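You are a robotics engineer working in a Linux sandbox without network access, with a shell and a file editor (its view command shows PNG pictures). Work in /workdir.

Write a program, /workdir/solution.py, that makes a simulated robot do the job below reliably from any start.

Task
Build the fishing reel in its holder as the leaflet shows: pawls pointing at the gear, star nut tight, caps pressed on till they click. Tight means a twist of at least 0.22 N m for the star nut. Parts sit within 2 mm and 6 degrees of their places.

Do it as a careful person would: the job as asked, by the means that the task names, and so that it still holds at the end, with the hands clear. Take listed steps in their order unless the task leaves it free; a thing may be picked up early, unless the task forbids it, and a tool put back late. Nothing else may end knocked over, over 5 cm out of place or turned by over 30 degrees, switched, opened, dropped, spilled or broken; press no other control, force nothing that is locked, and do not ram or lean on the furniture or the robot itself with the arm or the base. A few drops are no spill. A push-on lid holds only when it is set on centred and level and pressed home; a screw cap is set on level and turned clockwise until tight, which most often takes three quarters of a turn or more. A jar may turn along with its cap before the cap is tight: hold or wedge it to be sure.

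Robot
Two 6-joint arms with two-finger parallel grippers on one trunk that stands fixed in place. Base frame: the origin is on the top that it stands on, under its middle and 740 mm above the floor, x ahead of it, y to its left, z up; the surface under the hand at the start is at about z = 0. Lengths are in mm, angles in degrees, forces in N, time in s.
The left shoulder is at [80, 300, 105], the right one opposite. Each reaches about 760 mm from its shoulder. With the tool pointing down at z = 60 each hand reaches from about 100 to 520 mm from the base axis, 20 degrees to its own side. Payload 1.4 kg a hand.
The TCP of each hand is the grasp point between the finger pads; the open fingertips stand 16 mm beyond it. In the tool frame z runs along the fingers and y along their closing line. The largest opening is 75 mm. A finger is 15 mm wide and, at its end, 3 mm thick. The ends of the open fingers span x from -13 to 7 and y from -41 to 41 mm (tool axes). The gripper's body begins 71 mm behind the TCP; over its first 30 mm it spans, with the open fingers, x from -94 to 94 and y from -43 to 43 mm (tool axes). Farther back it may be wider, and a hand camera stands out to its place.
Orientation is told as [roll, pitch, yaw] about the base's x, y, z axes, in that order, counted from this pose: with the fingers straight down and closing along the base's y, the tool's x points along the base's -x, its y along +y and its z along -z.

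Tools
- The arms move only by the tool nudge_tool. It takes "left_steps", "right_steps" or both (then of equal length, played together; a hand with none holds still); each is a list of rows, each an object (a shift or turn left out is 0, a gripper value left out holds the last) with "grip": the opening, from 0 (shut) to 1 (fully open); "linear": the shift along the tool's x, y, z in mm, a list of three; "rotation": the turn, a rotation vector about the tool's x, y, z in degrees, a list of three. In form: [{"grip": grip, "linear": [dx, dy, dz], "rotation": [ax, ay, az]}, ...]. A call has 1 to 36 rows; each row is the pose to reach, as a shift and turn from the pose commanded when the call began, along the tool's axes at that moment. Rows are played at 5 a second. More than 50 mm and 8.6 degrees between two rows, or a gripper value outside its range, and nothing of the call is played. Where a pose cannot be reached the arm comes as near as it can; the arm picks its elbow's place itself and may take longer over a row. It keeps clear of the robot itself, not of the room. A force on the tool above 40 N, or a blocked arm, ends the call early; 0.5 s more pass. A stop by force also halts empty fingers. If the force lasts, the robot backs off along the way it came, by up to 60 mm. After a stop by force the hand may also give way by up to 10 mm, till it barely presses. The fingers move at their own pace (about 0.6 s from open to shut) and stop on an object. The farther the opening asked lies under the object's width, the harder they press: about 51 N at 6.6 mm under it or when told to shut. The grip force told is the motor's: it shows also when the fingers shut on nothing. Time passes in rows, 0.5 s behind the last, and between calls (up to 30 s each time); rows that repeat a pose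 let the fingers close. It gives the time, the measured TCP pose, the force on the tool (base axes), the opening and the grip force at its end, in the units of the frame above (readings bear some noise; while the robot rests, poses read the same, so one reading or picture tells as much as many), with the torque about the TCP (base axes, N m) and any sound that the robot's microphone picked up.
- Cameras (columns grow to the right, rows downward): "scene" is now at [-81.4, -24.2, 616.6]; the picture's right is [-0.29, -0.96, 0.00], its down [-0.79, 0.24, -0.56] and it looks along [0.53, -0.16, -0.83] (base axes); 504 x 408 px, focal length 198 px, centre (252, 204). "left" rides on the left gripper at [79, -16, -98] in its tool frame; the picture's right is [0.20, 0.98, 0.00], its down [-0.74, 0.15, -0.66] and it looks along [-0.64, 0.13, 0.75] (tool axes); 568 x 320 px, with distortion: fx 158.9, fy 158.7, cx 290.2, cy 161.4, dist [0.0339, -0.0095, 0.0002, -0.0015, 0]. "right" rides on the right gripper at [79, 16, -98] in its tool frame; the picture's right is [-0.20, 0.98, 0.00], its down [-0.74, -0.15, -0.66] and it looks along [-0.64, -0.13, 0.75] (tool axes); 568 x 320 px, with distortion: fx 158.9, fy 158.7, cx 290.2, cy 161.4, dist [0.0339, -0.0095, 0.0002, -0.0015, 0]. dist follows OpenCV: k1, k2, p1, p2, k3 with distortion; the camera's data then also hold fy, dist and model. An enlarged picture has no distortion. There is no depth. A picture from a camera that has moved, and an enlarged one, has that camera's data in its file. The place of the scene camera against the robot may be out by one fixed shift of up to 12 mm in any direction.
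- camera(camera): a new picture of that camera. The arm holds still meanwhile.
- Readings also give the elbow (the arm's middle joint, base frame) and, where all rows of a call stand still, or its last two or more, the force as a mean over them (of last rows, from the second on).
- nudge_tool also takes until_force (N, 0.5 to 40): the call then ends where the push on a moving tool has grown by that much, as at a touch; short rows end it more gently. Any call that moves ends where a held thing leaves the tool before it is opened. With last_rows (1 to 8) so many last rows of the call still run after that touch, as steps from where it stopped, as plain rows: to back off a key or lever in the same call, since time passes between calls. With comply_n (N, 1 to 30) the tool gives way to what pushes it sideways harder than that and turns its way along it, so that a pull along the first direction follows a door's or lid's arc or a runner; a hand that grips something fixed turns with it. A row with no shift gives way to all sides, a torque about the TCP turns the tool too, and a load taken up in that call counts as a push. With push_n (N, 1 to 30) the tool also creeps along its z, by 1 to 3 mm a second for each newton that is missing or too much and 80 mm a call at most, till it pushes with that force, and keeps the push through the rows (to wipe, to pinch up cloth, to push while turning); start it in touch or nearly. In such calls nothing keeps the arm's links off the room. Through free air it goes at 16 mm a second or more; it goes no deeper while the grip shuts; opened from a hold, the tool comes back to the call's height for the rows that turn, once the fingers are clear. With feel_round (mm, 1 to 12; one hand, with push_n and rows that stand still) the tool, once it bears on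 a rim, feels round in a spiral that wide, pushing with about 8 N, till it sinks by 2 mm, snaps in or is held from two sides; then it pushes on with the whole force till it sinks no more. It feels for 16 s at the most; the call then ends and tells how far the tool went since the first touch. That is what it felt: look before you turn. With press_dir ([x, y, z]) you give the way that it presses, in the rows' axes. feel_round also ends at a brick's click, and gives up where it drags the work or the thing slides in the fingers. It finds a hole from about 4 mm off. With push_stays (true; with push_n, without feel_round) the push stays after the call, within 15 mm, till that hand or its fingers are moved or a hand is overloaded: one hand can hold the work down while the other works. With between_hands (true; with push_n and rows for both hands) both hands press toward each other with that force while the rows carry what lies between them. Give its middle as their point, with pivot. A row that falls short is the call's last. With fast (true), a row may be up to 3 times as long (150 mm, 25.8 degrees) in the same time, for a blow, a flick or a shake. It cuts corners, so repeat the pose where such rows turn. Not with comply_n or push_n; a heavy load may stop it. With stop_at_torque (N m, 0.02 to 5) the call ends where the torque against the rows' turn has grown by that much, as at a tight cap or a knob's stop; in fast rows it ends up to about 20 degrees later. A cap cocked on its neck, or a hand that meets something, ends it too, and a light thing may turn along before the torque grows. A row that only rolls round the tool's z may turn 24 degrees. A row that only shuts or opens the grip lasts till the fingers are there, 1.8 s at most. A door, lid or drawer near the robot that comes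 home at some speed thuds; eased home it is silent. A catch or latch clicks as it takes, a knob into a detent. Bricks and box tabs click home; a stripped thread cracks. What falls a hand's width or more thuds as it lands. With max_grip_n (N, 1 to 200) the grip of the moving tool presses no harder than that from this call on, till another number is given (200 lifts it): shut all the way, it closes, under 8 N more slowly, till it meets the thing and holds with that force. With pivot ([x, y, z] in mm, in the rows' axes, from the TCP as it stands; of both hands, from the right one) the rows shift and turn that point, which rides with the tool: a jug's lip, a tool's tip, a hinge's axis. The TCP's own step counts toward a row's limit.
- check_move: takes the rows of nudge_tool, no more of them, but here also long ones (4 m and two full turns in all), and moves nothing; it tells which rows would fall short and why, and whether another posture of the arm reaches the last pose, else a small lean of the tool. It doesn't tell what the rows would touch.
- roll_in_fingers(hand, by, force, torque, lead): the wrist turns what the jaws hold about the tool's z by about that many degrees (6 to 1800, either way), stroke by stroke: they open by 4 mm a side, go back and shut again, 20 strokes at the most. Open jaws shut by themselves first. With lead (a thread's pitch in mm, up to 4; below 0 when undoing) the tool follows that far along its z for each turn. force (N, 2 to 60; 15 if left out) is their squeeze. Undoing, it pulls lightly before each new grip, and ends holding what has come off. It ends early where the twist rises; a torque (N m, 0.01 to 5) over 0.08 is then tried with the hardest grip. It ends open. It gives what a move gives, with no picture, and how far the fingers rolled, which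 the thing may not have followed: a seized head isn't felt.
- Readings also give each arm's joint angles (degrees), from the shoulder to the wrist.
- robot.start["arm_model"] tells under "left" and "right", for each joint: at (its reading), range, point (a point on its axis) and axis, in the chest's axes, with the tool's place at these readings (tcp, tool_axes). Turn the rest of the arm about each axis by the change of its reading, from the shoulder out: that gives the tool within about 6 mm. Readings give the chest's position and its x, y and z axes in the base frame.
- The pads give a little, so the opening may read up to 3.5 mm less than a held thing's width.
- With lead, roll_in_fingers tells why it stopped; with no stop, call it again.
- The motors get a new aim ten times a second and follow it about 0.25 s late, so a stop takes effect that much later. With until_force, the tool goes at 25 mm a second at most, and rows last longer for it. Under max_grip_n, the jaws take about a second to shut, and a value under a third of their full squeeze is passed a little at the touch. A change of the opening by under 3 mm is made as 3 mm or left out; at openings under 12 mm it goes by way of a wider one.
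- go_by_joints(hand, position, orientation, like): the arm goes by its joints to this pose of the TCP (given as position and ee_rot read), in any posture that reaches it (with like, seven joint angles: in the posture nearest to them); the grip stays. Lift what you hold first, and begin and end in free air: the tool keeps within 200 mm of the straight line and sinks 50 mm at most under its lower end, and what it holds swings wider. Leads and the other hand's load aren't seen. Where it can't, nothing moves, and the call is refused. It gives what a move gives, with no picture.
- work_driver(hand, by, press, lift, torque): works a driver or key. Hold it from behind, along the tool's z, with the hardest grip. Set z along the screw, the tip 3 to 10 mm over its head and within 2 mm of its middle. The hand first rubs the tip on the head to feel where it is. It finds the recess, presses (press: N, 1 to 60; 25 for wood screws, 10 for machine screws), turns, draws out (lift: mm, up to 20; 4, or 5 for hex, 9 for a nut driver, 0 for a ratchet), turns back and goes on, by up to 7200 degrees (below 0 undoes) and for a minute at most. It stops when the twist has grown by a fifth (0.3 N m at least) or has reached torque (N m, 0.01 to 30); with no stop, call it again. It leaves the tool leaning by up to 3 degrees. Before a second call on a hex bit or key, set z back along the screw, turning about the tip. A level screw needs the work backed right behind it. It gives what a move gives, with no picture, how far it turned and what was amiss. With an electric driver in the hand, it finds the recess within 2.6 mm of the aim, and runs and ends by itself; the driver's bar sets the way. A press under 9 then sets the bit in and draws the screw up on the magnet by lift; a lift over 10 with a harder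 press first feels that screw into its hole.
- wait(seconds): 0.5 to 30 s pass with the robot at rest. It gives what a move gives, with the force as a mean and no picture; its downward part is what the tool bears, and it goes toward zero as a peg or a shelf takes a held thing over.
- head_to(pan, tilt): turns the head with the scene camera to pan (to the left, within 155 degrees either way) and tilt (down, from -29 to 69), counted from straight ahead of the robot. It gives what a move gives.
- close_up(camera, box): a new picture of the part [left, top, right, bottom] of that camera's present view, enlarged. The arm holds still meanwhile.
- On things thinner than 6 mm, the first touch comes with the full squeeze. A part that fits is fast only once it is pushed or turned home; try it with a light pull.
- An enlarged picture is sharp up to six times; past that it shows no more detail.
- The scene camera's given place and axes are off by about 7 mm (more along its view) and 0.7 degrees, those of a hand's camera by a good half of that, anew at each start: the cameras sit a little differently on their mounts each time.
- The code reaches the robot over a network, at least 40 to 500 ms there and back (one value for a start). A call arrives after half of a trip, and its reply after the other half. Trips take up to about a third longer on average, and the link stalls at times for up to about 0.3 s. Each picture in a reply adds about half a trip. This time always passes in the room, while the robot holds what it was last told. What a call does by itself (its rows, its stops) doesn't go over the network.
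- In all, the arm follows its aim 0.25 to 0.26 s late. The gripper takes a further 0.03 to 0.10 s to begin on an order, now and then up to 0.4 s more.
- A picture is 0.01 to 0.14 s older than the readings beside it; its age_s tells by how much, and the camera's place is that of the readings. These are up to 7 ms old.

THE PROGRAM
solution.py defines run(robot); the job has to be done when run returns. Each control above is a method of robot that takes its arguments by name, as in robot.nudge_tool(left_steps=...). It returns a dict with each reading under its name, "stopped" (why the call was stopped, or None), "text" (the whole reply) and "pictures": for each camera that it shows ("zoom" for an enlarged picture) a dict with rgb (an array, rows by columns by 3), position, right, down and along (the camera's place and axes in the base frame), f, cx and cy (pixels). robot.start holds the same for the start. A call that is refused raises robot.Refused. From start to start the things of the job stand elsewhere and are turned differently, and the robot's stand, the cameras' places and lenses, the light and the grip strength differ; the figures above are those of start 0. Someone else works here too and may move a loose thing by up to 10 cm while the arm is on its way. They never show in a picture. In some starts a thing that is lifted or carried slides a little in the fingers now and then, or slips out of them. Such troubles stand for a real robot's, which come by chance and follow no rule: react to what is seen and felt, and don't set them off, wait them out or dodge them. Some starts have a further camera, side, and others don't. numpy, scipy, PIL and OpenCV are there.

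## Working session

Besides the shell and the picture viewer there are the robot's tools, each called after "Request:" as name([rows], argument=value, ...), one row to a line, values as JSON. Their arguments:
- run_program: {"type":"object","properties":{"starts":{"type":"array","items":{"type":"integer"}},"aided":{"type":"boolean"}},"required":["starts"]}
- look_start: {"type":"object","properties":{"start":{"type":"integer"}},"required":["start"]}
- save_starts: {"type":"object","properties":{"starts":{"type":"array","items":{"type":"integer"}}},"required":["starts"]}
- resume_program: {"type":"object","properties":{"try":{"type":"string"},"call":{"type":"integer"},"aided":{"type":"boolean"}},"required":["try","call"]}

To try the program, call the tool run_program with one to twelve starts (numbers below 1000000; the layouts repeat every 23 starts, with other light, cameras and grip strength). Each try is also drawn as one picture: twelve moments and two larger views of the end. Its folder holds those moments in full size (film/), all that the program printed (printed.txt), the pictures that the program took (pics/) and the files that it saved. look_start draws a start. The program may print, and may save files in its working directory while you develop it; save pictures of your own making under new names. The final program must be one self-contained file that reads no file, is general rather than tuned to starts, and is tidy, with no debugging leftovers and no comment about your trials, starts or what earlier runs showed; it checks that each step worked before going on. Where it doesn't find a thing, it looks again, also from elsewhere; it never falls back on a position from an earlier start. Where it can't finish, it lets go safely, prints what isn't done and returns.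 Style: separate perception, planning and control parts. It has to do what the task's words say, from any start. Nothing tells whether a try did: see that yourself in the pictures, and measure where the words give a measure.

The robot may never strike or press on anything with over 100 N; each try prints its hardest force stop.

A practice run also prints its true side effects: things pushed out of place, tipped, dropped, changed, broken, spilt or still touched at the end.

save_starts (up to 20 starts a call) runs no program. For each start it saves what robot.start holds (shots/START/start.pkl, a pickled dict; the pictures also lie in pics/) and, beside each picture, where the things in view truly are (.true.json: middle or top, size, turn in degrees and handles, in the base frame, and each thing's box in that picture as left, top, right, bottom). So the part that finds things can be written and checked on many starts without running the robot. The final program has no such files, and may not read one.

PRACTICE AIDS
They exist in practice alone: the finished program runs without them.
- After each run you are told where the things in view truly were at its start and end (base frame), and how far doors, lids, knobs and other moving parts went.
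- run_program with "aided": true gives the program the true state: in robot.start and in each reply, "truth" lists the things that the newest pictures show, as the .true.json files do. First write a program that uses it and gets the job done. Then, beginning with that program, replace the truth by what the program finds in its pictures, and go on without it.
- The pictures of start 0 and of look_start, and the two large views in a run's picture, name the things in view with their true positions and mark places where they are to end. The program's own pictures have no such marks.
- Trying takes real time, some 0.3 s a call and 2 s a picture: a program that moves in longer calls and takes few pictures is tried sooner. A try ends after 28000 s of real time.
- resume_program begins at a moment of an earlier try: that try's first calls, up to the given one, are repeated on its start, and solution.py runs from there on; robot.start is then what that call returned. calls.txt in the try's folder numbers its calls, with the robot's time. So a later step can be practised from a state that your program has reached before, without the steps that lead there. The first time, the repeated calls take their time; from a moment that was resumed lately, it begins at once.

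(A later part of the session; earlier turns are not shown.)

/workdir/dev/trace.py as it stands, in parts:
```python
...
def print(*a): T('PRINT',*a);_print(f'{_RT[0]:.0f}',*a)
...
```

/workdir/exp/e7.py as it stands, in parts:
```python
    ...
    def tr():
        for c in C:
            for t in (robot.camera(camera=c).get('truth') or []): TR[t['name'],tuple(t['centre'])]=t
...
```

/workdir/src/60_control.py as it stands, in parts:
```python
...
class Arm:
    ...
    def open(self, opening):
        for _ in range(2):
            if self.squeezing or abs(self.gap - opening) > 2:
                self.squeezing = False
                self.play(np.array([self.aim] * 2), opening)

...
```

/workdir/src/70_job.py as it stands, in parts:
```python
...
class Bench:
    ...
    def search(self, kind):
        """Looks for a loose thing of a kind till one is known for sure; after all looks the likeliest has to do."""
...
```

```bash
cd /workdir; awk '$1>765 && $1<1095' runs/047_start161/trace.txt | grep -vE "TEXT stops|held|TRUTH0|load z|follow.*(handle|cap|washer)| plan " | sed -E 's/\[ +/[/g; s/ +/ /g; s/err \[.*//; s/ F \[[^]]*\]//' | cut -c1-150 | head -130
```

```text
 769.5 follow #1 sleeve ok 0.72 148 tool [-0.6 0.3 -1.2] [0. 0.3 0. ] thing [3.5 -2.8] 0.00
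 769.5 round #3 ['sleeve 0.65 [820.6 -330.8]', 'handle 0.61 [763.9 -287.7]'] 
 771.3 DRAG sleeve r 761 ('lean', 72, 'q', array([-3, 83, 26, 0, -11, 70]), 'style', (3, 66), 'len', 45)
 772.9 travel right [[809, -332, 42]]
 777.0 follow #4 sleeve ok 0.76 280 tool [1.2 1. -2.6] [0.1 0.2 0.1] thing [-2.9 -0.9] -0.00
 778.7 slide [-5.6 -2.1 -14.2] miss [-1.9 -1.1 -11.4] 1.10 tip z 4.98
 780.2 slide [1.8 1.2 11.1] miss [-0. 1. -3.1] 0.20 tip z 12.86
 780.2 follow #5 sleeve ok 0.72 248 tool [-0.1 -1.1 1. ] [0. -0.1 -0.1] thing [0. 2.8] 0.00
 781.5 slide [0.1 2.8 -4.9] miss [0.2 -1.3 4.6] 0.40 tip z 12.64
 782.6 slide [-0.1 1.2 -4.5] miss [0.1 1.4 1.2] 0.30 tip z 9.86
 782.6 TRUTH spacer sleeve (817.0, -327.0, 6.0) -24.00
 784.1 slide [-0.1 -1.4 -8.2] miss [-0.2 0.5 -2.7] 0.40 tip z -0.44 push 3.00
 784.1 TRUTH spacer sleeve (793.0, -307.0, 10.0) 116.00 tilt 90
 787.0 slide [-43.4 10.6 2.6] miss [-2.6 -3.4 -7.5] 1.60 tip z -5.08 push 3.00
 788.6 slide [0. 0. 20.] miss [0.7 1.7 0.6] 0.10 tip z 15.53
 788.6 follow #6 sleeve FAIL 0.53 81 tool [0. 0. 0.] [0. 0. 0.] thing [0. 0.] 0.00
 788.6 follow #7 sleeve FAIL ASTRAY 0.59 83 tool [0. 0. 0.] [0. 0. 0.] thing [0. 0.] 0.00
 788.6 follow #8 sleeve FAIL 0.53 81 tool [0. 0. 0.] [0. 0. 0.] thing [0. 0.] 0.00
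 790.7 travel right [[661, -318, 156]]
 794.7 follow #9 sleeve FAIL 0.54 78 tool [0. 0. 0.] [0. 0. 0.] thing [0. 0.] 0.00
 794.7 round #11 ['handle 0.61 [764. -286.1]', 'pawl 0.30 [812.5 -308.2]'] 
 794.7 PRINT Once more: the sleeve isn't where it was
 794.7 travel right [[661, -318, 150]]
 797.1 TRUTH spindle cap (684.0, -346.0, 7.0) 49.00
 797.1 round #14 ['spindle cap 0.68 [686.4 -347.6]', 'handle 0.61 [765.2 -286. ]', 'tipped sleeve 90 0.69 [804.1 -308.4]'] 
 797.1 travel right [[674, -306, 159]]
 799.7 follow #15 tipped sleeve 90 ok 0.75 110 tool [1.1 0.1 1.7] [-0.1 -0.4 0. ] thing [-4.4 -0.1] 2.00
 799.7 round #17 ['tipped sleeve 90 0.69 [799.7 -308.5]', 'handle 0.61 [767.9 -286. ]'] 
 801.5 STAND_UP tipped sleeve 90
 801.5 DRAG tipped sleeve 90 r 739 ('lean', 64, 'q', array([-2, 75, 31, 12, 22, -76]), 'style', (3, 66), 'len', 25)
 803.1 travel right [[789, -307, 52]]
 807.3 follow #18 tipped sleeve 90 ok 0.78 186 tool [1.5 -1.5 -3.7] [0. 0.1 -0.1] thing [-2.2 2.1] 0.70
 809.3 slide [-5.6 3.3 -16.7] miss [0.5 -1.5 1.5] 0.40 tip z 26.14
 810.3 slide [-0.4 1.4 -1.5] miss [-0.5 0. -0.7] 0.20 tip z 23.94
 810.3 follow #19 tipped sleeve 90 ok 0.80 179 tool [-0. 0.1 0.8] [-0. -0.1 0. ] thing [-0.1 -0.7] 0.20
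 811.7 slide [0.5 -0.7 -7.1] miss [-0.8 -0.4 2.5] 0.20 tip z 20.09
 812.8 slide [0.8 0.4 -2.5] miss [-0.4 0.3 1.9] 0.20 tip z 19.49
 812.8 TRUTH spacer sleeve (794.0, -306.0, 11.0) 119.00 tilt 79
 814.3 slide [0.4 -0.3 -8.9] miss [0.5 -0.1 -2.1] 0.40 tip z 8.59 push 3.00
 814.3 TRUTH spacer sleeve (804.0, -327.0, 10.0) -63.00 tilt 90
 814.3 TRUTH reel handle (760.0, -289.0, 14.0) 78.00 tilt 14
 816.5 slide [-23.5 -9.7 2. ] miss [0.1 0.8 -3.1] 0.70 tip z 7.52 push 3.00
 816.5 TRUTH reel handle (764.0, -286.0, 13.0) 81.00
 818.2 slide [0. 0. 20.] miss [0.1 -0.4 2.5] 0.20 tip z 30.01
 818.2 follow #20 tipped sleeve 90 ok 0.79 145 tool [-0.5 0.3 -0.7] [0. 0.1 0. ] thing [26.1 -16.8] 0.50
 818.2 DRAG tipped sleeve 90 r 750 ('lean', 66, 'q', array([0, 76, 32, 7, 9, -69]), 'style', (0, 66), 'len', 25)
 818.2 travel right [[287, -307, 104], [796, -327, 51]]
 829.5 follow #21 tipped sleeve 90 ok 0.83 180 tool [0.4 -0.4 -0.8] [0. -0. -0.] thing [-0.7 0.5] 0.10
 831.3 slide [-0.6 0.8 -8.3] miss [0. 0.7 1.4] 0.10 tip z 25.88
 831.3 follow #22 tipped sleeve 90 ok 0.81 176 tool [0. -0.3 0.1] [0. -0. -0.] thing [-0.2 0.5] 0.00
 833.0 slide [-0.3 0.1 -8.5] miss [-0.1 -0.6 0.5] 0.20 tip z 18.00
 833.0 TRUTH spacer sleeve (805.0, -327.0, 10.0) -63.00 tilt 90
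 834.5 slide [0.1 0.6 -7.5] miss [-2.3 -0.2 -3.1] 0.90 tip z 7.44 push 3.00
 834.5 TRUTH spacer sleeve (802.0, -317.0, 10.0) 114.00 tilt 90
 834.5 TRUTH reel handle (767.0, -281.0, 13.0) 78.00
 836.6 slide [-22.5 -4. 2.9] miss [-6.2 1.6 -20.6] 3.30 tip z -9.79 push 3.00
 838.2 slide [0. 0. 20.] miss [-0. 0.5 3.7] 0.10 tip z 13.93
 838.2 follow #23 tipped sleeve 90 ok 0.71 120 tool [-0.2 -0.3 0.8] [-0.1 -0. -0. ] thing [11. 8.9] -2.50
 838.2 DRAG tipped sleeve 90 r 745 ('lean', 72, 'q', array([-2, 76, 37, -3, -10, 70]), 'style', (14.588627671750157, 66), 'len', 25)
 838.2 travel right [[278, -307, 102], [804, -327, 50]]
 845.3 TEXT right hand out of reach, approached as far as the arm can: row 27 (row 27: the arm would meet the robot's body; short by 4.0 mm and 1.0 de
 846.2 PRINT Once more: the arm was stopped on its way
 847.6 travel right [[675, -318, 159]]
 852.2 follow #24 tipped sleeve 90 ok 0.75 99 tool [-0.5 -1. 1.2] [-0.2 -0. -0.1] thing [0.5 0.6] -1.60
 852.2 round #26 ['tipped sleeve 90 0.69 [805.5 -321.7]', 'handle 0.61 [768.7 -285.7]'] 
 853.7 STAND_UP tipped sleeve 90
 853.7 DRAG tipped sleeve 90 r 745 ('lean', 66, 'q', array([0, 75, 34, 6, 9, -68]), 'style', (3, 66), 'len', 24)
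 855.5 travel right [[795, -318, 51]]
 859.6 follow #27 tipped sleeve 90 ok 0.82 176 tool [0.4 -1.5 -2.3] [0.1 0.1 -0.1] thing [-0.5 1.9] 1.40
 861.4 slide [-0.4 5.2 -6.1] miss [-0.4 -1.2 2.1] 0.10 tip z 26.61
 862.5 slide [0.3 1.2 -2.2] miss [-0.2 0.8 -2.6] 0.10 tip z 21.91
 862.5 follow #28 tipped sleeve 90 ok 0.77 178 tool [-0.2 0.3 1.1] [-0. -0.1 0. ] thing [-0.4 -1.4] -0.10
 863.8 slide [0. -2.5 -5.5] miss [0.2 -0.2 -3.8] 0.20 tip z 13.68
 864.9 slide [-0.3 0.2 3.8] miss [-1.7 1.4 -4.5] 0.40 tip z 13.04
 864.9 TRUTH spacer sleeve (801.0, -316.0, 10.0) 113.00 tilt 89
 866.2 slide [1.7 -1.4 -2.6] miss [-3.6 2.4 -1.5] 0.70 tip z 9.09 push 3.00
 866.2 TRUTH spacer sleeve (802.0, -315.0, 10.0) 115.00 tilt 90
 866.2 TRUTH reel handle (764.0, -281.0, 13.0) 76.00
 868.2 slide [-21.1 -6.9 1.3] miss [-6.6 1.2 -19.8] 2.80 tip z -8.99 push 3.00
 869.9 slide [0. 0. 20.] miss [1.3 -0.4 3.5] 0.20 tip z 14.47
 869.9 follow #29 tipped sleeve 90 ok 0.73 125 tool [-0.4 -0. -0.5] [-0. 0.2 -0. ] thing [15.4 1. ] 0.30
 869.9 DRAG tipped sleeve 90 r 745 ('lean', 66, 'q', array([0, 73, 38, 4, 9, -68]), 'style', (0, 66), 'len', 25)
 869.9 travel right [[288, -305, 105], [791, -320, 51]]
 882.1 follow #30 tipped sleeve 90 ok 0.83 176 tool [0. 0.2 0.9] [0. -0.2 0. ] thing [0.3 -0.3] -0.20
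 883.5 slide [1.2 -0.4 -7.8] miss [1.9 0. 9.9] 1.30 tip z 34.30
 885.0 slide [-1.7 -0. -9.6] miss [0.3 -0. 2. ] 0.30 tip z 26.44
 885.0 follow #31 tipped sleeve 90 ok 0.80 177 tool [0. -0.1 0.1] [0. -0.1 -0. ] thing [-0.1 0.2] 0.00
 886.7 slide [-0.4 0.4 -9. ] miss [-1.4 0.1 -2. ] 0.30 tip z 15.48
 887.7 slide [1.4 -0.1 2. ] miss [-1. 0.4 -3.1] 0.60 tip z 14.40
 887.7 TRUTH spacer sleeve (802.0, -316.0, 10.0) 113.00 tilt 88
 889.0 slide [0.9 -0.4 -4. ] miss [-1.3 0. -1.6] 0.60 tip z 8.91 push 3.00
 889.0 TRUTH spacer sleeve (823.0, -346.0, 10.0) -67.00 tilt 90
 891.1 slide [-23.3 -4.5 1.5] miss [-4.7 0.8 -19.1] 2.80 tip z -8.30 push 3.00
 892.7 slide [0. 0. 20.] miss [1.1 -0.9 2.8] 0.30 tip z 14.48
 892.7 follow #32 tipped sleeve 90 ok 0.77 127 tool [-0.8 0.5 -1.6] [0. 0.3 0. ] thing [35.8 -27. ] -2.80
 892.7 DRAG tipped sleeve 90 r 768 ('lean', 70, 'q', array([-4, 84, 23, 4, -11, 95]), 'style', (3, 90), 'len', 12)
 892.7 travel right [[296, -306, 102], [815, -349, 48]]
 906.2 PRINT Once more: the arm was stopped on its way
 906.2 travel right [[636, -339, 179]]
 913.5 follow #33 tipped sleeve 90 ok 0.73 95 tool [0.4 -0.5 1.8] [-0.1 -0.3 -0.1] thing [0.2 0.2] 0.20
 913.5 round #34 ['tipped sleeve 90 0.69 [826.7 -352.5]', 'handle 0.66 [765. -287.9]'] 
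 915.7 STAND_UP tipped sleeve 90
 915.7 DRAG tipped sleeve 90 r 768 ('lean', 74, 'q', array([-4, 84, 22, 0, -11, 70]), 'style', (3, 66), 'len', 12)
 917.9 travel right [[814, -354, 69], [814, -354, 49]]
 922.7 follow #35 tipped sleeve 90 ok 0.76 174 tool [2.1 0.4 -3.2] [-0.2 0.1 -0. ] thing [-1.8 -0.2] 1.10
 924.6 slide [-4.7 -1.5 -18.6] miss [-1.2 -0.3 -5.1] 0.80 tip z 16.40
 925.7 slide [1.1 0.3 4.9] miss [-0.3 -0.1 2.1] 0.10 tip z 22.39
 925.7 follow #36 tipped sleeve 90 ok 0.75 168 tool [-0.3 -0.4 0.6] [-0. -0. 0.] thing [0.3 1.1] 0.20
 927.4 slide [0.9 1.6 -9.7] miss [0.9 0.6 3.2] 0.60 tip z 15.52
 928.5 slide [-0.8 -0.5 -3. ] miss [-0.4 0.5 -1.7] 0.30 tip z 12.06
 928.5 TRUTH spacer sleeve (824.0, -347.0, 10.0) -67.00 tilt 90
 930.0 slide [0.4 -0.4 -5.4] miss [-1.3 -1.4 -4.2] 0.90 tip z 3.30 push 3.00
 930.0 TRUTH spacer sleeve (819.0, -344.0, 11.0) -54.00 tilt 108
 931.7 slide [-10.8 4.7 4. ] miss [-0.5 -0.7 -2.8] 0.90 tip z 4.89 push 3.00
 931.7 TRUTH spacer sleeve (829.0, -348.0, 10.0) -68.00 tilt 90
 933.3 slide [0. 0. 20.] miss [0.9 -0.2 -0.4] 0.30 tip z 24.97
 933.3 follow #37 tipped sleeve 90 ok 0.77 127 tool [-0.3 0.4 1.2] [0. -0.2 -0. ] thing [13.5 -3.8] -0.90
 933.3 DRAG tipped sleeve 90 r 773 None
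 933.3 STOOD True 90
 936.9 travel right [[641, -340, 179]]
 941.0 follow #38 tipped sleeve 90 ok 0.73 92 tool [-0.6 0.6 0.5] [0.1 0.1 0.1] thing [0.5 -0.5] -0.30
 941.0 round #39 ['tipped sleeve 90 0.69 [831.9 -353.8]', 'handle 0.66 [765.7 -286.9]'] 
 943.3 STAND_UP tipped sleeve 90
 943.3 DRAG tipped sleeve 90 r 773 None
 943.3 DRAG tipped sleeve 90 r 773 None
 943.3 DRAG tipped sleeve 90 r 773 ('lean', 72, 'q', array([-6, 85, 23, 3, 25, -97]), 'style', (-3, 90), 'len', 45)
 943.3 DRAG blocker of tipped sleeve 90 spindle cap
 947.2 travel right [[651, -344, 81]]
 949.4 round #42 ['spindle cap 0.68 [685.8 -351.6]', 'washer rest 0.47 [635.8 -284. ]'] 
 951.1 PICK right spindle cap [685.8 -351.6 0. ] r 627 way 4 lean 44 spare 6.00
```

```bash
cd /workdir && cat > m23.py <<'E'
import glob,re
NM={'sleeve':'spacer sleeve','gear':'ratchet gear','bearing':'ball bearing','handle':'reel handle','pawl':'check pawl'}
for f in sorted(glob.glob('runs/0[34]*_start*/trace.txt')):
    L=open(f).read().split('\n')
    for i,l in enumerate(L):
        m=re.search(r"DRAG (.*) r (\d+) \('lean', (\d+).*'style', \(([-\d.]+), (\d+)\), 'len', (\d+)",l)
        if not m or 'tipped' in m[1]: continue
        nm=NM.get(m[1],m[1]);tr=[];ms=[]
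        for k in L[i+1:i+40]:
            if re.search('DRAG|PICK|PRINT|round',k): break
            t=re.search(r'TRUTH '+nm+r' \(([-\d.]+), ([-\d.]+), [-\d.]+\) \S+( tilt \d+)?',k)
            if t: tr.append((int(float(t[1])),int(float(t[2])),t[3] or ''))
            t=re.search(r'miss \[([^\]]*)\].*push',k)
            if t: ms.append([round(float(x)) for x in t[1].split()])
        if ms: print(f[5:-10],m[1],'r',m[2],'lean',m[3],(round(float(m[4])),int(m[5])),m[6],ms,tr[-2:])
E
python3 m23.py | tr -d "'" | tr -s ' '; grep -h "TRUTH0.*sleeve" runs/*_start{0,23,46,69,92,138,161}/trace.txt | cut -c1-80 | sort | uniq -c
```

```text
030_start10 bearing r 660 lean 42 (15, 90) 40 [[0, -1, -2], [1, -2, -1]] [(665, 445, ), (661, 445, )]
030_start11 bearing r 721 lean 54 (15, 90) 45 [[-2, -4, -2], [0, -2, -6]] [(745, 354, ), (743, 354, )]
030_start11 bearing r 680 lean 44 (15, 90) 45 [[1, 0, -4], [1, 1, -3]] [(703, 349, ), (699, 349, )]
030_start14 pressure plate r 744 lean 66 (3, 66) 45 [[-2, 0, -2], [0, 1, -3]] [(762, -276, ), (759, -276, )]
030_start14 pressure plate r 702 lean 54 (20, 90) 45 [[1, -1, -2], [1, -1, -1]] [(718, -275, ), (715, -275, )]
030_start14 pressure plate r 657 lean 40 (20, 90) 37 [[-1, -1, -3], [1, 0, -3]] [(675, -273, ), (673, -274, )]
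030_start16 bearing r 683 lean 44 (15, 90) 45 [[-2, 1, -2], [0, 0, -1]] [(664, 498, ), (663, 498, )]
030_start18 spindle cap r 773 lean 68 (13, 90) 44 [[-4, -1, -1], [-1, 2, -9]] [(799, -380, ), (798, -380, )]
030_start18 spindle cap r 735 lean 58 (13, 90) 45 [[-6, 0, -4], [-2, 0, -10]] [(767, -375, ), (765, -375, )]
030_start18 spindle cap r 695 lean 48 (13, 90) 45 [[-5, 0, -7], [-4, 2, -11]] [(734, -372, ), (730, -372, )]
030_start18 spindle cap r 653 lean 40 (13, 90) 33 [[-4, 2, -7], [-3, 1, -10]] [(695, -364, ), (694, -363, )]
030_start20 spindle cap r 731 lean 62 (13, 90) 45 [[-1, 1, -4], [0, -1, -5]] [(747, -350, ), (745, -350, )]
030_start20 spindle cap r 686 lean 48 (13, 90) 45 [[-2, 1, -4], [0, 0, -4]] [(704, -351, ), (701, -351, )]
030_start20 spindle cap r 643 lean 39 (13, 90) 23 [[0, 0, -5], [0, 1, -5]] [(675, -351, ), (662, -345, )]
032_start46 sleeve r 762 lean 72 (3, 66) 45 [[-2, 0, -4], [0, -2, -3]] [(775, -322, tilt 3), (773, -322, )]
032_start46 sleeve r 716 lean 58 (13, 90) 45 [[-1, -2, -2], [0, 1, -1]] [(731, -318, ), (728, -318, )]
032_start46 sleeve r 671 lean 43 (13, 90) 45 [[0, -1, -3], [1, 0, -2]] [(683, -317, ), (682, -316, )]
032_start46 handle r 700 lean 52 (12, 90) 45 [[-1, 0, -2], [-1, 2, -1]] [(711, -339, ), (709, -339, )]
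032_start46 handle r 653 lean 40 (12, 90) 33 [[4, 3, -4], [1, 4, -1]] [(680, -345, ), (676, -346, )]
032_start51 pressure plate r 659 lean 44 (20, 90) 39 [[-2, 1, -2], [2, 0, -1]] [(614, -578, ), (613, -577, )]
032_start53 pawl r 713 lean 54 (18, 90) 45 [[-1, -1, -7], [0, -1, -5]] [(662, 576, ), (660, 575, )]
032_start53 pawl r 666 lean 40 (18, 90) 45 [[-6, -3, -8], [-3, -2, -8]] [(621, 556, ), (609, 552, )]
032_start53 gear r 663 lean 40 (20, 90) 43 [[-4, 0, -5], [-1, 1, -6]] [(671, 407, ), (667, 406, )]
032_start55 gear r 759 lean 66 (20, 90) 45 [[-2, -4, -4], [2, -6, -5]] [(769, 457, ), (768, 457, )]
032_start55 gear r 724 lean 58 (20, 90) 45 [[1, -2, -2], [1, -3, -4]] [(730, 452, ), (728, 452, )]
032_start55 gear r 686 lean 46 (20, 90) 45 [[-1, -2, -3], [2, -3, -5]] [(690, 446, ), (687, 446, )]
032_start55 gear r 644 lean 40 (20, 90) 24 [[-1, 0, -2], [2, -1, -2]] [(666, 443, ), (663, 442, )]
032_start58 gear r 732 lean 66 (3, 66) 45 [[-4, 2, -5], [0, 3, -10]] [(736, 307, ), (734, 306, )]
032_start58 gear r 692 lean 48 (20, 90) 45 [[-2, 0, -3], [-2, -2, -7]] [(683, 308, ), (680, 308, )]
032_start58 gear r 646 lean 40 (20, 90) 26 [[-1, 1, -4], [-1, 0, -7]] [(648, 308, ), (645, 308, )]
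032_start58 bearing r 753 lean 68 (-3, 90) 45 [[-1, 2, 3], [-2, 5, -8]] [(775, 521, )]
032_start58 bearing r 746 lean 64 (-3, 90) 45 [[2, 1, 2], [-4, 4, -13]] [(776, 521, ), (771, 519, )]
032_start58 bearing r 741 lean 66 (3, 66) 45 [[0, 0, 1], [-4, 2, -9]] [(731, 499, ), (729, 499, )]
032_start58 bearing r 695 lean 54 (15, 90) 45 [[0, 0, -3], [-4, 1, -6]] [(680, 485, ), (676, 484, )]
032_start58 bearing r 642 lean 40 (15, 90) 22 [[-2, -2, -2], [-2, 0, -6]] [(650, 480, ), (646, 479, )]
032_start58 bearing r 658 lean 48 (15, 90) 38 [[2, 0, -4], [-2, 0, -5]] [(648, 265, ), (648, 266, )]
032_start61 spindle cap r 707 lean 52 (13, 90) 45 [[-1, 0, -3], [0, 0, -3]] [(699, -474, ), (696, -473, )]
032_start61 spindle cap r 661 lean 40 (13, 90) 41 [[-2, 1, -4], [-2, 1, -5]] [(649, -464, ), (648, -464, )]
032_start61 handle r 753 lean 66 (12, 90) 45 [[0, 1, -2], [0, -1, -2]] [(766, -376, ), (764, -375, )]
032_start61 handle r 711 lean 54 (12, 90) 45 [[-2, 0, -2], [1, 1, -1]] [(723, -373, ), (720, -373, )]
032_start61 handle r 667 lean 42 (12, 90) 45 [[-3, 1, -2], [-2, 0, -4]] [(672, -374, ), (669, -373, )]
032_start63 spindle cap r 714 lean 58 (13, 90) 45 [[-1, 0, -3], [-1, -1, -2]] [(707, -465, ), (704, -465, )]
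032_start63 spindle cap r 668 lean 44 (13, 90) 45 [[-3, 1, -3], [-2, 0, -3]] [(660, -458, ), (656, -457, )]
032_start63 handle r 658 lean 42 (12, 90) 38 [[-4, 0, -1], [1, -1, 0]] [(678, -307, ), (677, -307, )]
032_start63 handle r 690 lean 50 (12, 90) 45 [[-2, 0, -2], [0, 0, -1]] [(659, -544, ), (656, -543, )]
032_start63 handle r 645 lean 40 (12, 90) 25 [[2, -1, -4], [2, 1, -2]] [(635, -537, ), (631, -535, )]
036_start59 sleeve r 99 lean 40 (13, 90) 45 [[0, -2, 0], [1, -3, 1]] [(-6, -182, ), (-7, -180, )]
038_start74 pressure plate r 668 lean 46 (20, 90) 45 [[-2, 0, -1], [2, -1, 0]] [(613, -579, ), (610, -578, )]
038_start76 pawl r 708 lean 52 (18, 90) 45 [[-4, -1, -8], [-1, 0, -6]] [(665, 580, ), (662, 578, )]
038_start76 pawl r 663 lean 40 (18, 90) 43 [[-3, 0, -9], [-3, 0, -8]] [(623, 559, ), (604, 555, )]
038_start76 gear r 663 lean 40 (20, 90) 43 [[0, 0, -6], [0, -1, -6]] [(667, 404, ), (666, 404, )]
038_start78 gear r 754 lean 66 (20, 90) 45 [[1, -2, -1], [1, -5, -4]] [(766, 456, ), (764, 456, )]
038_start78 gear r 717 lean 56 (20, 90) 45 [[1, -3, -2], [1, -4, -4]] [(726, 451, ), (724, 451, )]
038_start78 gear r 675 lean 44 (20, 90) 45 [[1, -3, -5], [1, -5, -5]] [(684, 446, ), (682, 445, )]
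038_start83 pressure plate r 741 lean 66 (3, 66) 44 [[-2, 1, -3], [-1, 3, -3]] [(761, -274, ), (758, -274, )]
038_start83 pressure plate r 699 lean 52 (20, 90) 45 [[-1, 0, -3], [0, 5, -2]] [(720, -285, ), (717, -286, )]
038_start83 pressure plate r 658 lean 40 (20, 90) 38 [[-2, 1, -2], [-1, 4, -2]] [(684, -296, ), (680, -297, )]
038_start84 spindle cap r 705 lean 52 (13, 90) 45 [[-2, 2, -5], [2, 0, -2]] [(701, -475, ), (699, -475, )]
038_start84 spindle cap r 661 lean 40 (13, 90) 41 [[0, 1, -6], [-2, 1, -5]] [(653, -466, ), (646, -465, )]
038_start84 handle r 746 lean 66 (12, 90) 45 [[1, 0, -3], [1, 1, -2]] [(764, -383, ), (762, -382, )]
038_start84 handle r 708 lean 54 (12, 90) 45 [[0, 0, -4], [1, 1, -1]] [(720, -381, ), (718, -381, )]
038_start84 handle r 664 lean 42 (12, 90) 44 [[-1, 1, -1], [1, 0, 0]] [(678, -378, ), (674, -377, )]
038_start85 bearing r 686 lean 44 (15, 90) 45 [[-2, 0, -1], [2, 2, 0]] [(670, 502, ), (666, 502, )]
038_start85 bearing r 643 lean 40 (15, 90) 23 [[-2, 1, -2], [1, 2, 0]] [(649, 493, ), (646, 492, )]
038_start86 spindle cap r 718 lean 56 (13, 90) 45 [[-2, 1, -4], [1, 3, -3]] [(709, -468, ), (706, -467, )]
038_start86 spindle cap r 673 lean 46 (13, 90) 45 [[0, 0, -4], [0, -1, -4]] [(660, -456, ), (659, -456, )]
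038_start86 handle r 658 lean 42 (12, 90) 38 [[-1, 0, -1], [1, 0, -1]] [(680, -308, ), (677, -308, )]
038_start86 handle r 690 lean 50 (12, 90) 45 [[-1, 1, -2], [2, 0, -1]] [(660, -543, ), (657, -542, )]
038_start86 handle r 648 lean 40 (12, 90) 28 [[-1, 0, -2], [3, -2, -1]] [(633, -533, ), (632, -533, )]
038_start87 spindle cap r 765 lean 68 (13, 90) 45 [[-1, 1, -2], [-1, 5, -10]] [(791, -379, ), (789, -379, )]
038_start87 spindle cap r 726 lean 56 (13, 90) 45 [[0, 0, -2], [-3, 2, -10]] [(756, -375, ), (754, -375, )]
038_start87 spindle cap r 684 lean 46 (13, 90) 45 [[-2, 0, -4], [-2, 3, -8]] [(712, -368, ), (699, -375, )]
038_start89 spindle cap r 733 lean 59 (13, 90) 45 [[-1, 0, -5], [0, -4, -5]] [(749, -345, ), (748, -345, )]
038_start89 spindle cap r 692 lean 50 (13, 90) 45 [[-1, 0, -4], [1, -2, -3]] [(706, -345, ), (703, -345, )]
038_start89 spindle cap r 649 lean 40 (13, 90) 29 [[-4, 0, -4], [1, 0, -5]] [(672, -346, ), (663, -343, )]
041_start101 gear r 761 lean 66 (20, 90) 45 [[-2, 4, 0], [1, -5, -4]] [(766, 451, ), (765, 451, )]
041_start101 gear r 720 lean 56 (20, 90) 45 [[2, -2, -3], [1, -2, -4]] [(728, 446, ), (727, 446, )]
041_start101 gear r 681 lean 44 (20, 90) 45 [[0, -4, -3], [1, -3, -5]] [(688, 446, ), (685, 446, )]
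041_start101 gear r 641 lean 40 (20, 90) 21 [[-2, 0, -4], [1, 1, -3]] [(668, 442, ), (665, 442, )]
041_start103 bearing r 724 lean 56 (15, 90) 45 [[0, 0, -3], [1, 0, -2]] [(741, 347, ), (740, 347, )]
041_start103 bearing r 682 lean 44 (15, 90) 44 [[1, 0, -3], [2, 0, -2]] [(701, 342, ), (699, 342, )]
041_start103 bearing r 640 lean 40 (15, 90) 20 [[-2, 1, -3], [3, 1, -1]] [(684, 339, ), (680, 339, )]
041_start105 sleeve r 99 lean 40 (13, 90) 45 [[-1, -1, 0], [0, -3, 0]] [(-3, -181, ), (-3, -179, )]
041_start108 bearing r 677 lean 44 (15, 90) 45 [[1, 1, -3], [2, 0, -2]] [(669, 500, ), (666, 499, )]
041_start122 pawl r 709 lean 52 (18, 90) 45 [[-1, 0, -9], [-2, -1, -6]] [(662, 579, ), (659, 578, )]
041_start122 pawl r 663 lean 40 (18, 90) 43 [[-4, -1, -8], [-3, 0, -7]] [(622, 558, ), (620, 556, )]
041_start122 gear r 663 lean 40 (20, 90) 43 [[-2, 0, -5], [-2, 0, -6]] [(669, 406, ), (666, 405, )]
041_start128 sleeve r 90 lean 42 (-3, 90) 45 [[1, -2, 3], [4, -7, 4]] [(-13, -190, tilt 3), (-15, -189, )]
041_start145 pawl r 701 lean 50 (18, 90) 45 [[-1, 1, -8], [-4, 0, -8]] [(665, 579, ), (662, 578, )]
041_start145 pawl r 659 lean 40 (18, 90) 39 [[-6, 0, -8], [-3, 0, -7]] [(630, 563, ), (626, 561, )]
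041_start145 gear r 660 lean 40 (20, 90) 40 [[-2, 0, -4], [-2, 0, -5]] [(675, 407, ), (672, 406, )]
041_start145 spindle cap r 114 lean 50 (13, 90) 22 [[0, 2, -1], [0, 1, -1]] [(81, -162, ), (81, -159, )]
041_start145 spindle cap r 132 lean 40 (13, 90) 26 [[1, 4, -3], [0, 5, -4]] [(102, -141, ), (103, -139, )]
041_start92 sleeve r 758 lean 72 (0, 66) 45 [[-1, -1, -2], [1, -4, -1]] [(777, -322, tilt 17), (777, -322, )]
041_start92 sleeve r 721 lean 58 (13, 90) 44 [[-1, 0, -1], [2, -2, -1]] [(736, -316, ), (734, -316, )]
041_start92 sleeve r 678 lean 46 (13, 90) 45 [[0, 2, -2], [0, 1, -1]] [(693, -317, ), (689, -317, )]
041_start92 handle r 704 lean 52 (12, 90) 45 [[-1, 0, -1], [2, -3, 0]] [(727, -273, ), (725, -273, )]
041_start92 handle r 667 lean 44 (12, 90) 45 [[0, 0, -2], [2, 0, -1]] [(685, -275, ), (681, -275, )]
041_start97 pressure plate r 662 lean 44 (20, 90) 42 [[-1, -1, -2], [1, -2, 0]] [(616, -579, ), (613, -577, )]
041_start99 pawl r 695 lean 48 (18, 90) 45 [[-4, -1, -6], [-3, 0, -11]] [(669, 582, ), (667, 580, )]
041_start99 pawl r 658 lean 40 (18, 90) 38 [[-4, -2, -7], [-2, 0, -8]] [(639, 567, ), (636, 565, )]
041_start99 gear r 660 lean 40 (20, 90) 40 [[-2, -1, -3], [0, 0, -5]] [(677, 406, ), (673, 406, )]
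041_start99 spindle cap r 111 lean 42 (-3, 90) 44 [[-1, 1, 2], [0, 5, -8]] [(89, -181, ), (80, -167, )]
041_start99 spindle cap r 122 lean 40 (13, 90) 34 [[-1, 3, -2], [1, -1, -2]] [(66, -140, ), (65, -138, )]
042_start124 gear r 753 lean 66 (20, 90) 45 [[-1, 0, -1], [0, -6, -5]] [(764, 455, ), (762, 455, )]
042_start124 gear r 718 lean 56 (20, 90) 45 [[-1, -1, -4], [1, -3, -4]] [(724, 450, ), (721, 450, )]
042_start124 gear r 680 lean 44 (20, 90) 45 [[-2, -2, -2], [0, -4, -4]] [(682, 445, ), (679, 445, )]
042_start126 bearing r 719 lean 52 (15, 90) 45 [[0, -4, -3], [1, -4, -4]] [(745, 355, ), (742, 355, )]
042_start126 bearing r 681 lean 44 (15, 90) 44 [[-1, 1, -2], [2, 1, -1]] [(703, 350, ), (699, 349, )]
042_start127 gear r 733 lean 66 (3, 66) 45 [[-2, 0, -5], [-2, 3, -10]] [(734, 307, ), (732, 307, )]
042_start127 gear r 691 lean 48 (20, 90) 45 [[-1, 0, -4], [-2, -1, -8]] [(681, 310, ), (678, 310, )]
042_start127 gear r 645 lean 39 (20, 90) 25 [[2, 2, -6], [-3, 2, -8]] [(644, 306, ), (641, 306, )]
042_start127 bearing r 646 lean 40 (15, 90) 26 [[-1, 1, -3], [0, 3, -5]] [(663, 259, ), (661, 259, )]
042_start127 bearing r 760 lean 68 (-3, 90) 45 [[-1, 1, 2], [-3, 4, -8]] [(776, 521, )]
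042_start127 bearing r 751 lean 66 (0, 66) 45 [[-1, -1, -2], [-5, 2, -11]] [(730, 500, ), (728, 500, )]
042_start127 bearing r 696 lean 52 (15, 90) 45 [[0, 1, -3], [-3, 0, -9]] [(680, 483, ), (677, 483, )]
042_start127 bearing r 644 lean 40 (15, 90) 24 [[-1, -1, -3], [-2, 0, -6]] [(650, 474, ), (647, 473, )]
042_start129 pressure plate r 746 lean 66 (3, 66) 22 [[-2, -1, -3], [0, -1, -2]] [(786, -278, ), (784, -278, )]
042_start129 pressure plate r 728 lean 59 (3, 66) 45 [[-2, 0, -4], [-2, 2, -3]] [(748, -288, ), (745, -288, )]
042_start129 pressure plate r 689 lean 48 (20, 90) 45 [[2, 1, -4], [-1, 3, -2]] [(705, -301, ), (702, -301, )]
042_start129 pressure plate r 646 lean 48 (20, 90) 26 [[0, -1, -2], [0, 1, 0]] [(681, -308, ), (678, -308, )]
042_start132 spindle cap r 717 lean 58 (13, 90) 45 [[-2, 0, -2], [-2, 0, -2]] [(707, -461, ), (704, -461, )]
042_start132 spindle cap r 670 lean 44 (13, 90) 45 [[-3, 1, -6], [-1, 0, -6]] [(656, -456, ), (652, -455, )]
042_start132 handle r 659 lean 42 (12, 90) 39 [[-1, 1, -1], [0, 0, -2]] [(676, -306, ), (672, -306, )]
042_start132 handle r 692 lean 50 (12, 90) 45 [[-1, 1, -2], [0, 0, -1]] [(657, -545, ), (654, -543, )]
042_start132 handle r 646 lean 40 (12, 90) 26 [[1, 1, -2], [2, 1, 0]] [(633, -537, ), (628, -535, )]
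043_start138 sleeve r 757 lean 68 (0, 66) 45 [[-2, -2, -3], [-1, -5, -4]] [(774, -321, tilt 14), (775, -321, )]
043_start138 sleeve r 715 lean 58 (13, 90) 45 [[-2, 0, -2], [0, 0, -1]] [(732, -316, ), (728, -316, )]
043_start138 sleeve r 670 lean 44 (13, 90) 45 [[0, -1, -2], [0, 0, -1]] [(685, -309, ), (681, -309, )]
043_start138 handle r 704 lean 52 (12, 90) 45 [[0, -1, -2], [0, -4, 0]] [(727, -272, ), (724, -272, )]
043_start138 handle r 666 lean 44 (12, 90) 45 [[-1, 0, -2], [-1, 0, -2]] [(679, -278, ), (676, -278, )]
043_start143 pressure plate r 661 lean 44 (20, 90) 41 [[-3, 1, -2], [2, -2, 0]] [(618, -579, ), (615, -578, )]
043_start148 bearing r 658 lean 44 (15, 90) 38 [[-1, -1, -2], [1, 0, -1]] [(668, 444, ), (664, 443, )]
043_start151 sleeve r 91 lean 43 (0, 66) 45 [[0, 0, 1], [-5, 2, -7]] [(9, -220, ), (9, -213, )]
043_start154 bearing r 681 lean 44 (15, 90) 45 [[0, 1, -2], [1, -1, -2]] [(667, 499, ), (665, 498, )]
043_start156 star nut r 663 lean 40 (25, 90) 43 [[-5, 0, -5], [-4, 1, -10]] [(679, -346, tilt 11), (675, -346, )]
043_start156 spindle cap r 764 lean 68 (13, 90) 45 [[2, 0, -1], [-1, 2, -10]] [(791, -378, ), (789, -378, )]
043_start156 spindle cap r 728 lean 58 (13, 90) 45 [[-2, 0, -4], [-2, 1, -8]] [(749, -374, ), (748, -375, )]
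043_start156 spindle cap r 690 lean 46 (13, 90) 45 [[-4, -1, -5], [-3, 1, -8]] [(710, -371, ), (705, -371, )]
043_start168 pawl r 694 lean 48 (18, 90) 45 [[-5, -2, -4], [-2, 0, -9]] [(672, 583, ), (670, 581, )]
043_start168 pawl r 663 lean 42 (18, 90) 43 [[-2, 1, -11], [-2, 0, -10]] [(632, 562, ), (629, 560, )]
043_start168 pawl r 619 lean 40 (18, 90) 45 [[-6, -2, -8], [-4, -2, -11]] [(588, 539, ), (585, 537, )]
043_start168 gear r 661 lean 40 (20, 90) 41 [[-2, -2, -4], [-2, 0, -6]] [(674, 408, ), (671, 408, )]
043_start168 spindle cap r 112 lean 42 (-3, 90) 45 [[-1, 1, 2], [-1, 5, -7]] [(80, -166, )]
043_start168 spindle cap r 124 lean 40 (13, 90) 32 [[0, 3, -3], [0, 1, -3]] [(66, -138, ), (66, -136, )]
046_start161 sleeve r 761 lean 72 (3, 66) 45 [[0, 0, -2], [-2, -3, -8]] [(818, -328, ), (801, -326, tilt 90)]
046_start161 handle r 709 lean 54 (12, 90) 45 [[-2, 0, -2], [0, -4, -1]] [(726, -272, ), (723, -272, )]
046_start161 handle r 667 lean 42 (12, 90) 45 [[-1, 0, -3], [2, 3, -1]] [(685, -280, ), (681, -280, )]
046_start166 pressure plate r 663 lean 46 (20, 90) 43 [[-1, 1, -1], [3, -1, 0]] [(617, -579, ), (613, -577, )]
046_start170 gear r 760 lean 66 (20, 90) 45 [[-2, 1, -1], [2, -5, -5]] [(772, 455, ), (771, 455, )]
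046_start170 gear r 727 lean 58 (20, 90) 45 [[-2, -1, -2], [2, -5, -5]] [(734, 449, ), (733, 449, )]
046_start170 gear r 685 lean 46 (20, 90) 45 [[1, -3, -4], [0, -4, -7]] [(693, 445, ), (690, 445, )]
046_start170 gear r 641 lean 39 (20, 90) 21 [[1, 1, -6], [1, 0, -6]] [(668, 441, ), (665, 441, )]
046_start171 bearing r 660 lean 42 (15, 90) 40 [[-1, -2, -3], [1, 0, -3]] [(662, 444, ), (659, 443, )]
046_start174 sleeve r 99 lean 40 (13, 90) 45 [[1, -3, -1], [0, -4, 0]] [(-3, -181, ), (-4, -180, )]
046_start176 spindle cap r 706 lean 52 (13, 90) 45 [[-3, 0, -4], [1, 0, -2]] [(701, -476, ), (699, -476, )]
046_start176 spindle cap r 664 lean 40 (13, 90) 44 [[-4, 1, -3], [-1, 0, -4]] [(656, -464, ), (652, -462, )]
046_start176 handle r 751 lean 66 (12, 90) 45 [[-1, 0, -1], [2, -4, 0]] [(767, -382, ), (765, -382, )]
046_start176 handle r 711 lean 54 (12, 90) 45 [[0, 1, -2], [-1, 1, -1]] [(721, -380, ), (718, -379, )]
046_start176 handle r 664 lean 41 (12, 90) 44 [[-2, 1, -4], [0, 0, -2]] [(677, -377, ), (673, -376, )]
046_start177 bearing r 684 lean 44 (15, 90) 45 [[-2, 0, -3], [1, 0, -2]] [(668, 499, ), (664, 498, )]
046_start191 pawl r 711 lean 52 (18, 90) 45 [[-2, 1, -7], [-2, 1, -5]] [(664, 579, ), (662, 578, )]
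046_start191 pawl r 665 lean 40 (18, 90) 44 [[-3, -1, -6], [-3, 0, -8]] [(625, 561, ), (622, 560, )]
046_start191 gear r 662 lean 40 (20, 90) 42 [[-3, 0, -4], [-1, 0, -5]] [(673, 406, ), (670, 406, )]
046_start191 spindle cap r 114 lean 42 (-3, 90) 45 [[0, 0, 1], [3, 7, -10]] [(88, -181, ), (90, -174, )]
046_start191 spindle cap r 121 lean 40 (13, 90) 38 [[1, 4, -2], [-1, 4, -3]] [(80, -137, ), (80, -135, )]
047_start161 sleeve r 761 lean 72 (3, 66) 45 [[0, 0, -3], [-3, -3, -8]] [(817, -327, ), (793, -307, tilt 90)]
047_start161 handle r 707 lean 52 (12, 90) 45 [[-1, -2, -2], [1, -2, -2]] [(725, -265, ), (722, -265, )]
047_start161 handle r 665 lean 42 (12, 90) 45 [[-4, -1, -2], [0, 0, -1]] [(681, -264, ), (676, -264, )]
      8    0.0 TRUTH0 {'name': 'spacer sleeve', 'centre': [815.0, -326.0, 6.0], 'size': grep: runs/*_start23/trace.txt: No such file or directory
```

```bash
cd /workdir && wc -l src/*.py && grep -n "def plan_stroke" -A62 src/55_planning.py && grep -n "DRAWN\|LYING_ROUNDS" src/*.py
```

```text
    17 src/00_head.py
   122 src/10_geometry.py
    89 src/15_kinematics.py
   293 src/20_solids.py
   225 src/25_parts.py
   275 src/30_vision.py
    43 src/35_cameras.py
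   314 src/40_finding.py
   200 src/42_scene.py
   238 src/45_hand_eye.py
   474 src/55_planning.py
   274 src/60_control.py
   780 src/70_job.py
  3344 total
380:def plan_stroke(room, thing, farthest=45.0, failed=()):
381-    """How an arm can draw a far thing nearer, or one at its foot away from there; or None. The hand lies on its side,
382-    with the fingertips behind the thing or in its bore. Styles of stroke that have failed are put last."""
383-    shape, linkage, options = thing.kind.shape, room.posture.linkage, []
384-    styles = {(shape.radius + 3, 90): 0, (shape.radius + 3, 66): 1.5, (3, 66): 2, (0, 66): 3, (3, 90): 5, (-3, 90): 7}
385-    for turn, lean, sign, style in itertools.product((0, -12, 12, -24, 24, -36, 36), range(40, 75, 2), (1, -1), styles):
386-        direction = linkage.direction_to(thing.pose.p) + turn + 180 * (linkage.reach_to(thing.pose.p) < CRAMPED_REACH)
387-        tool = dipped(tool_axes(direction, lean, sign * style[1]), style[0] * heading(direction) + shape.height * UP)
388-        cost = room.effort(tool.shifted(thing.pose.p)) + lean / 12 + styles[style] + 4 * failed.count(style)
389-        for share in (1, 0.5) if cost < math.inf else ():
390-            stroke = Stroke(style, tool, -share * farthest * heading(direction))
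391-            ahead = thing.pose.p + stroke.shift + 8 * UP - np.outer((0, 25, 50), heading(direction - turn))
392-            options.append((cost + 2 / share + max(0.0, 30 + shape.radius - room.tree.query(ahead)[0].min()) / 8, stroke))
393-    return best_stroke(room, thing, options, True)
394-
395-
396-def plan_freeing(room, thing):
397-    """How an arm can draw a thing away from what it lies against, with the fingertips on top of it or in its bore; or None."""
398-    shape, options = thing.kind.shape, []
399-    if thing.kind in LARGE_KINDS or thing.pose.p[2] > 1 or shape.distances(thing.pose.inverse()(room.points)).min() > 20:
400-        return None
401-    shift = max(35 * round_directions(16), key=lambda shift: room.tree.query(thing.middle + shares(4) * shift)[0].sum())
402-    for turn, lean in itertools.product(range(-90, 91, 15), (24, 31, 38, 44, 50)):
403-        tool = dipped(tool_axes(room.posture.linkage.direction_to(thing.pose.p) + turn, lean), (shape.height - 1) * UP)
404-        options.append((room.effort(tool.shifted(thing.pose.p)) + abs(lean - 31) / 12, Stroke(None, tool, shift)))
405-    return best_stroke(room, thing, options, False)
406-
407-
408-def free_swing(room, tool, about, gap):
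409-    """How far the hand can turn clockwise about an upright axis."""
410-    for angle in range(0, 220, 10):
411-        turned = tool.turned(rot_z(-angle), about)
412-        effort = room.effort(turned) + room.effort(turned.raised(12), 1.0)
413-        if effort == math.inf or room.tightness(turned.raised(8), gap, 5.0, 1.5) == math.inf:
414-            return angle - 10
415-    return 210
416-
417-
418-def spanner_grasp(room, nut):
419-    """The grasp from which a hand can turn the nut farthest: that angle, and the grasp."""
420-    grasps = [Grasp(SPANNER_HOLD, way, 0) for way in SPANNER_HOLD.ways]
421-    swings = [(free_swing(room, nut.pose @ grasp.part.inverse(), nut.pose.p, 62), grasp) for grasp in grasps]
422-    return max(swings, key=lambda swing: swing[0])
423-
424-
425-def viewpoint(room, point, distance, hidden=lambda eye: 0.0, offsets=SLANT_LOOKS, gap=50.0):
426-    """Joint angles from which the hand's camera looks down on a point from about some distance, or None.
427-
428-    A function tells which share of what is to be seen is hidden from a camera's place.
429-    """
430-    linkage = room.posture.linkage
431-    options = []
432-    for turn, lean, (back, height) in itertools.product((0, -25, 25, -50, 50, -80, 80, -110, 110), (5, 20, 35, 50), offsets):
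433-        direction = linkage.direction_to(point) + turn
434-        tool = Pose(point - back * heading(direction) + height * UP, tool_axes(direction, lean))
435-        cost = room.effort(tool) + lean / 25 + abs(math.hypot(back, height) - distance) / 30
436-        options.append((cost + (8 * hidden(tool(lens_of(linkage.sign))) if cost < math.inf else 0), tool))
437-    for cost, tool in sorted(options, key=lambda option: option[0]):
438-        joints = room.posture.nearest_joints(tool)[0]
439-        if cost == math.inf:
440-            break
441-        free = min(room.around_hand(tool, gap), room.around_arm(joints), 12 + room.off_robot(joints, gap))
442-        if free > 22 and room.admits(tool, gap):
src/25_parts.py:217:LYING_ROUNDS = (*(Tipped(kind, 90, 180) for kind in (BEARING, SLEEVE, HANDLE)), Tipped(SPINDLE_CAP, 90), Tipped(HANDLE_CAP, 90))
src/25_parts.py:219:FALLEN_KINDS = (WASHER, LYING_GUARD, UPENDED_GUARD, LYING_PAWL, *LYING_ROUNDS, *UPENDED_CAPS)
src/55_planning.py:14:DRAWN = (PAWL, GEAR, BEARING, PRESSURE_PLATE, SLEEVE, NUT, SPINDLE_CAP, HANDLE, HANDLE_CAP)
src/55_planning.py:55:    **{kind: [Hold((0, 180), kind.shape.height, kind.shape.height / 2 - 6)] for kind in LYING_ROUNDS},
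src/70_job.py:331:        failed, longest = [], 25.0 if thing.kind in LYING_ROUNDS else 45.0
src/70_job.py:334:            stroke = thing.kind.upright in DRAWN and left > 0 and plan_stroke(room, thing, min(left + 20, longest), failed)
```

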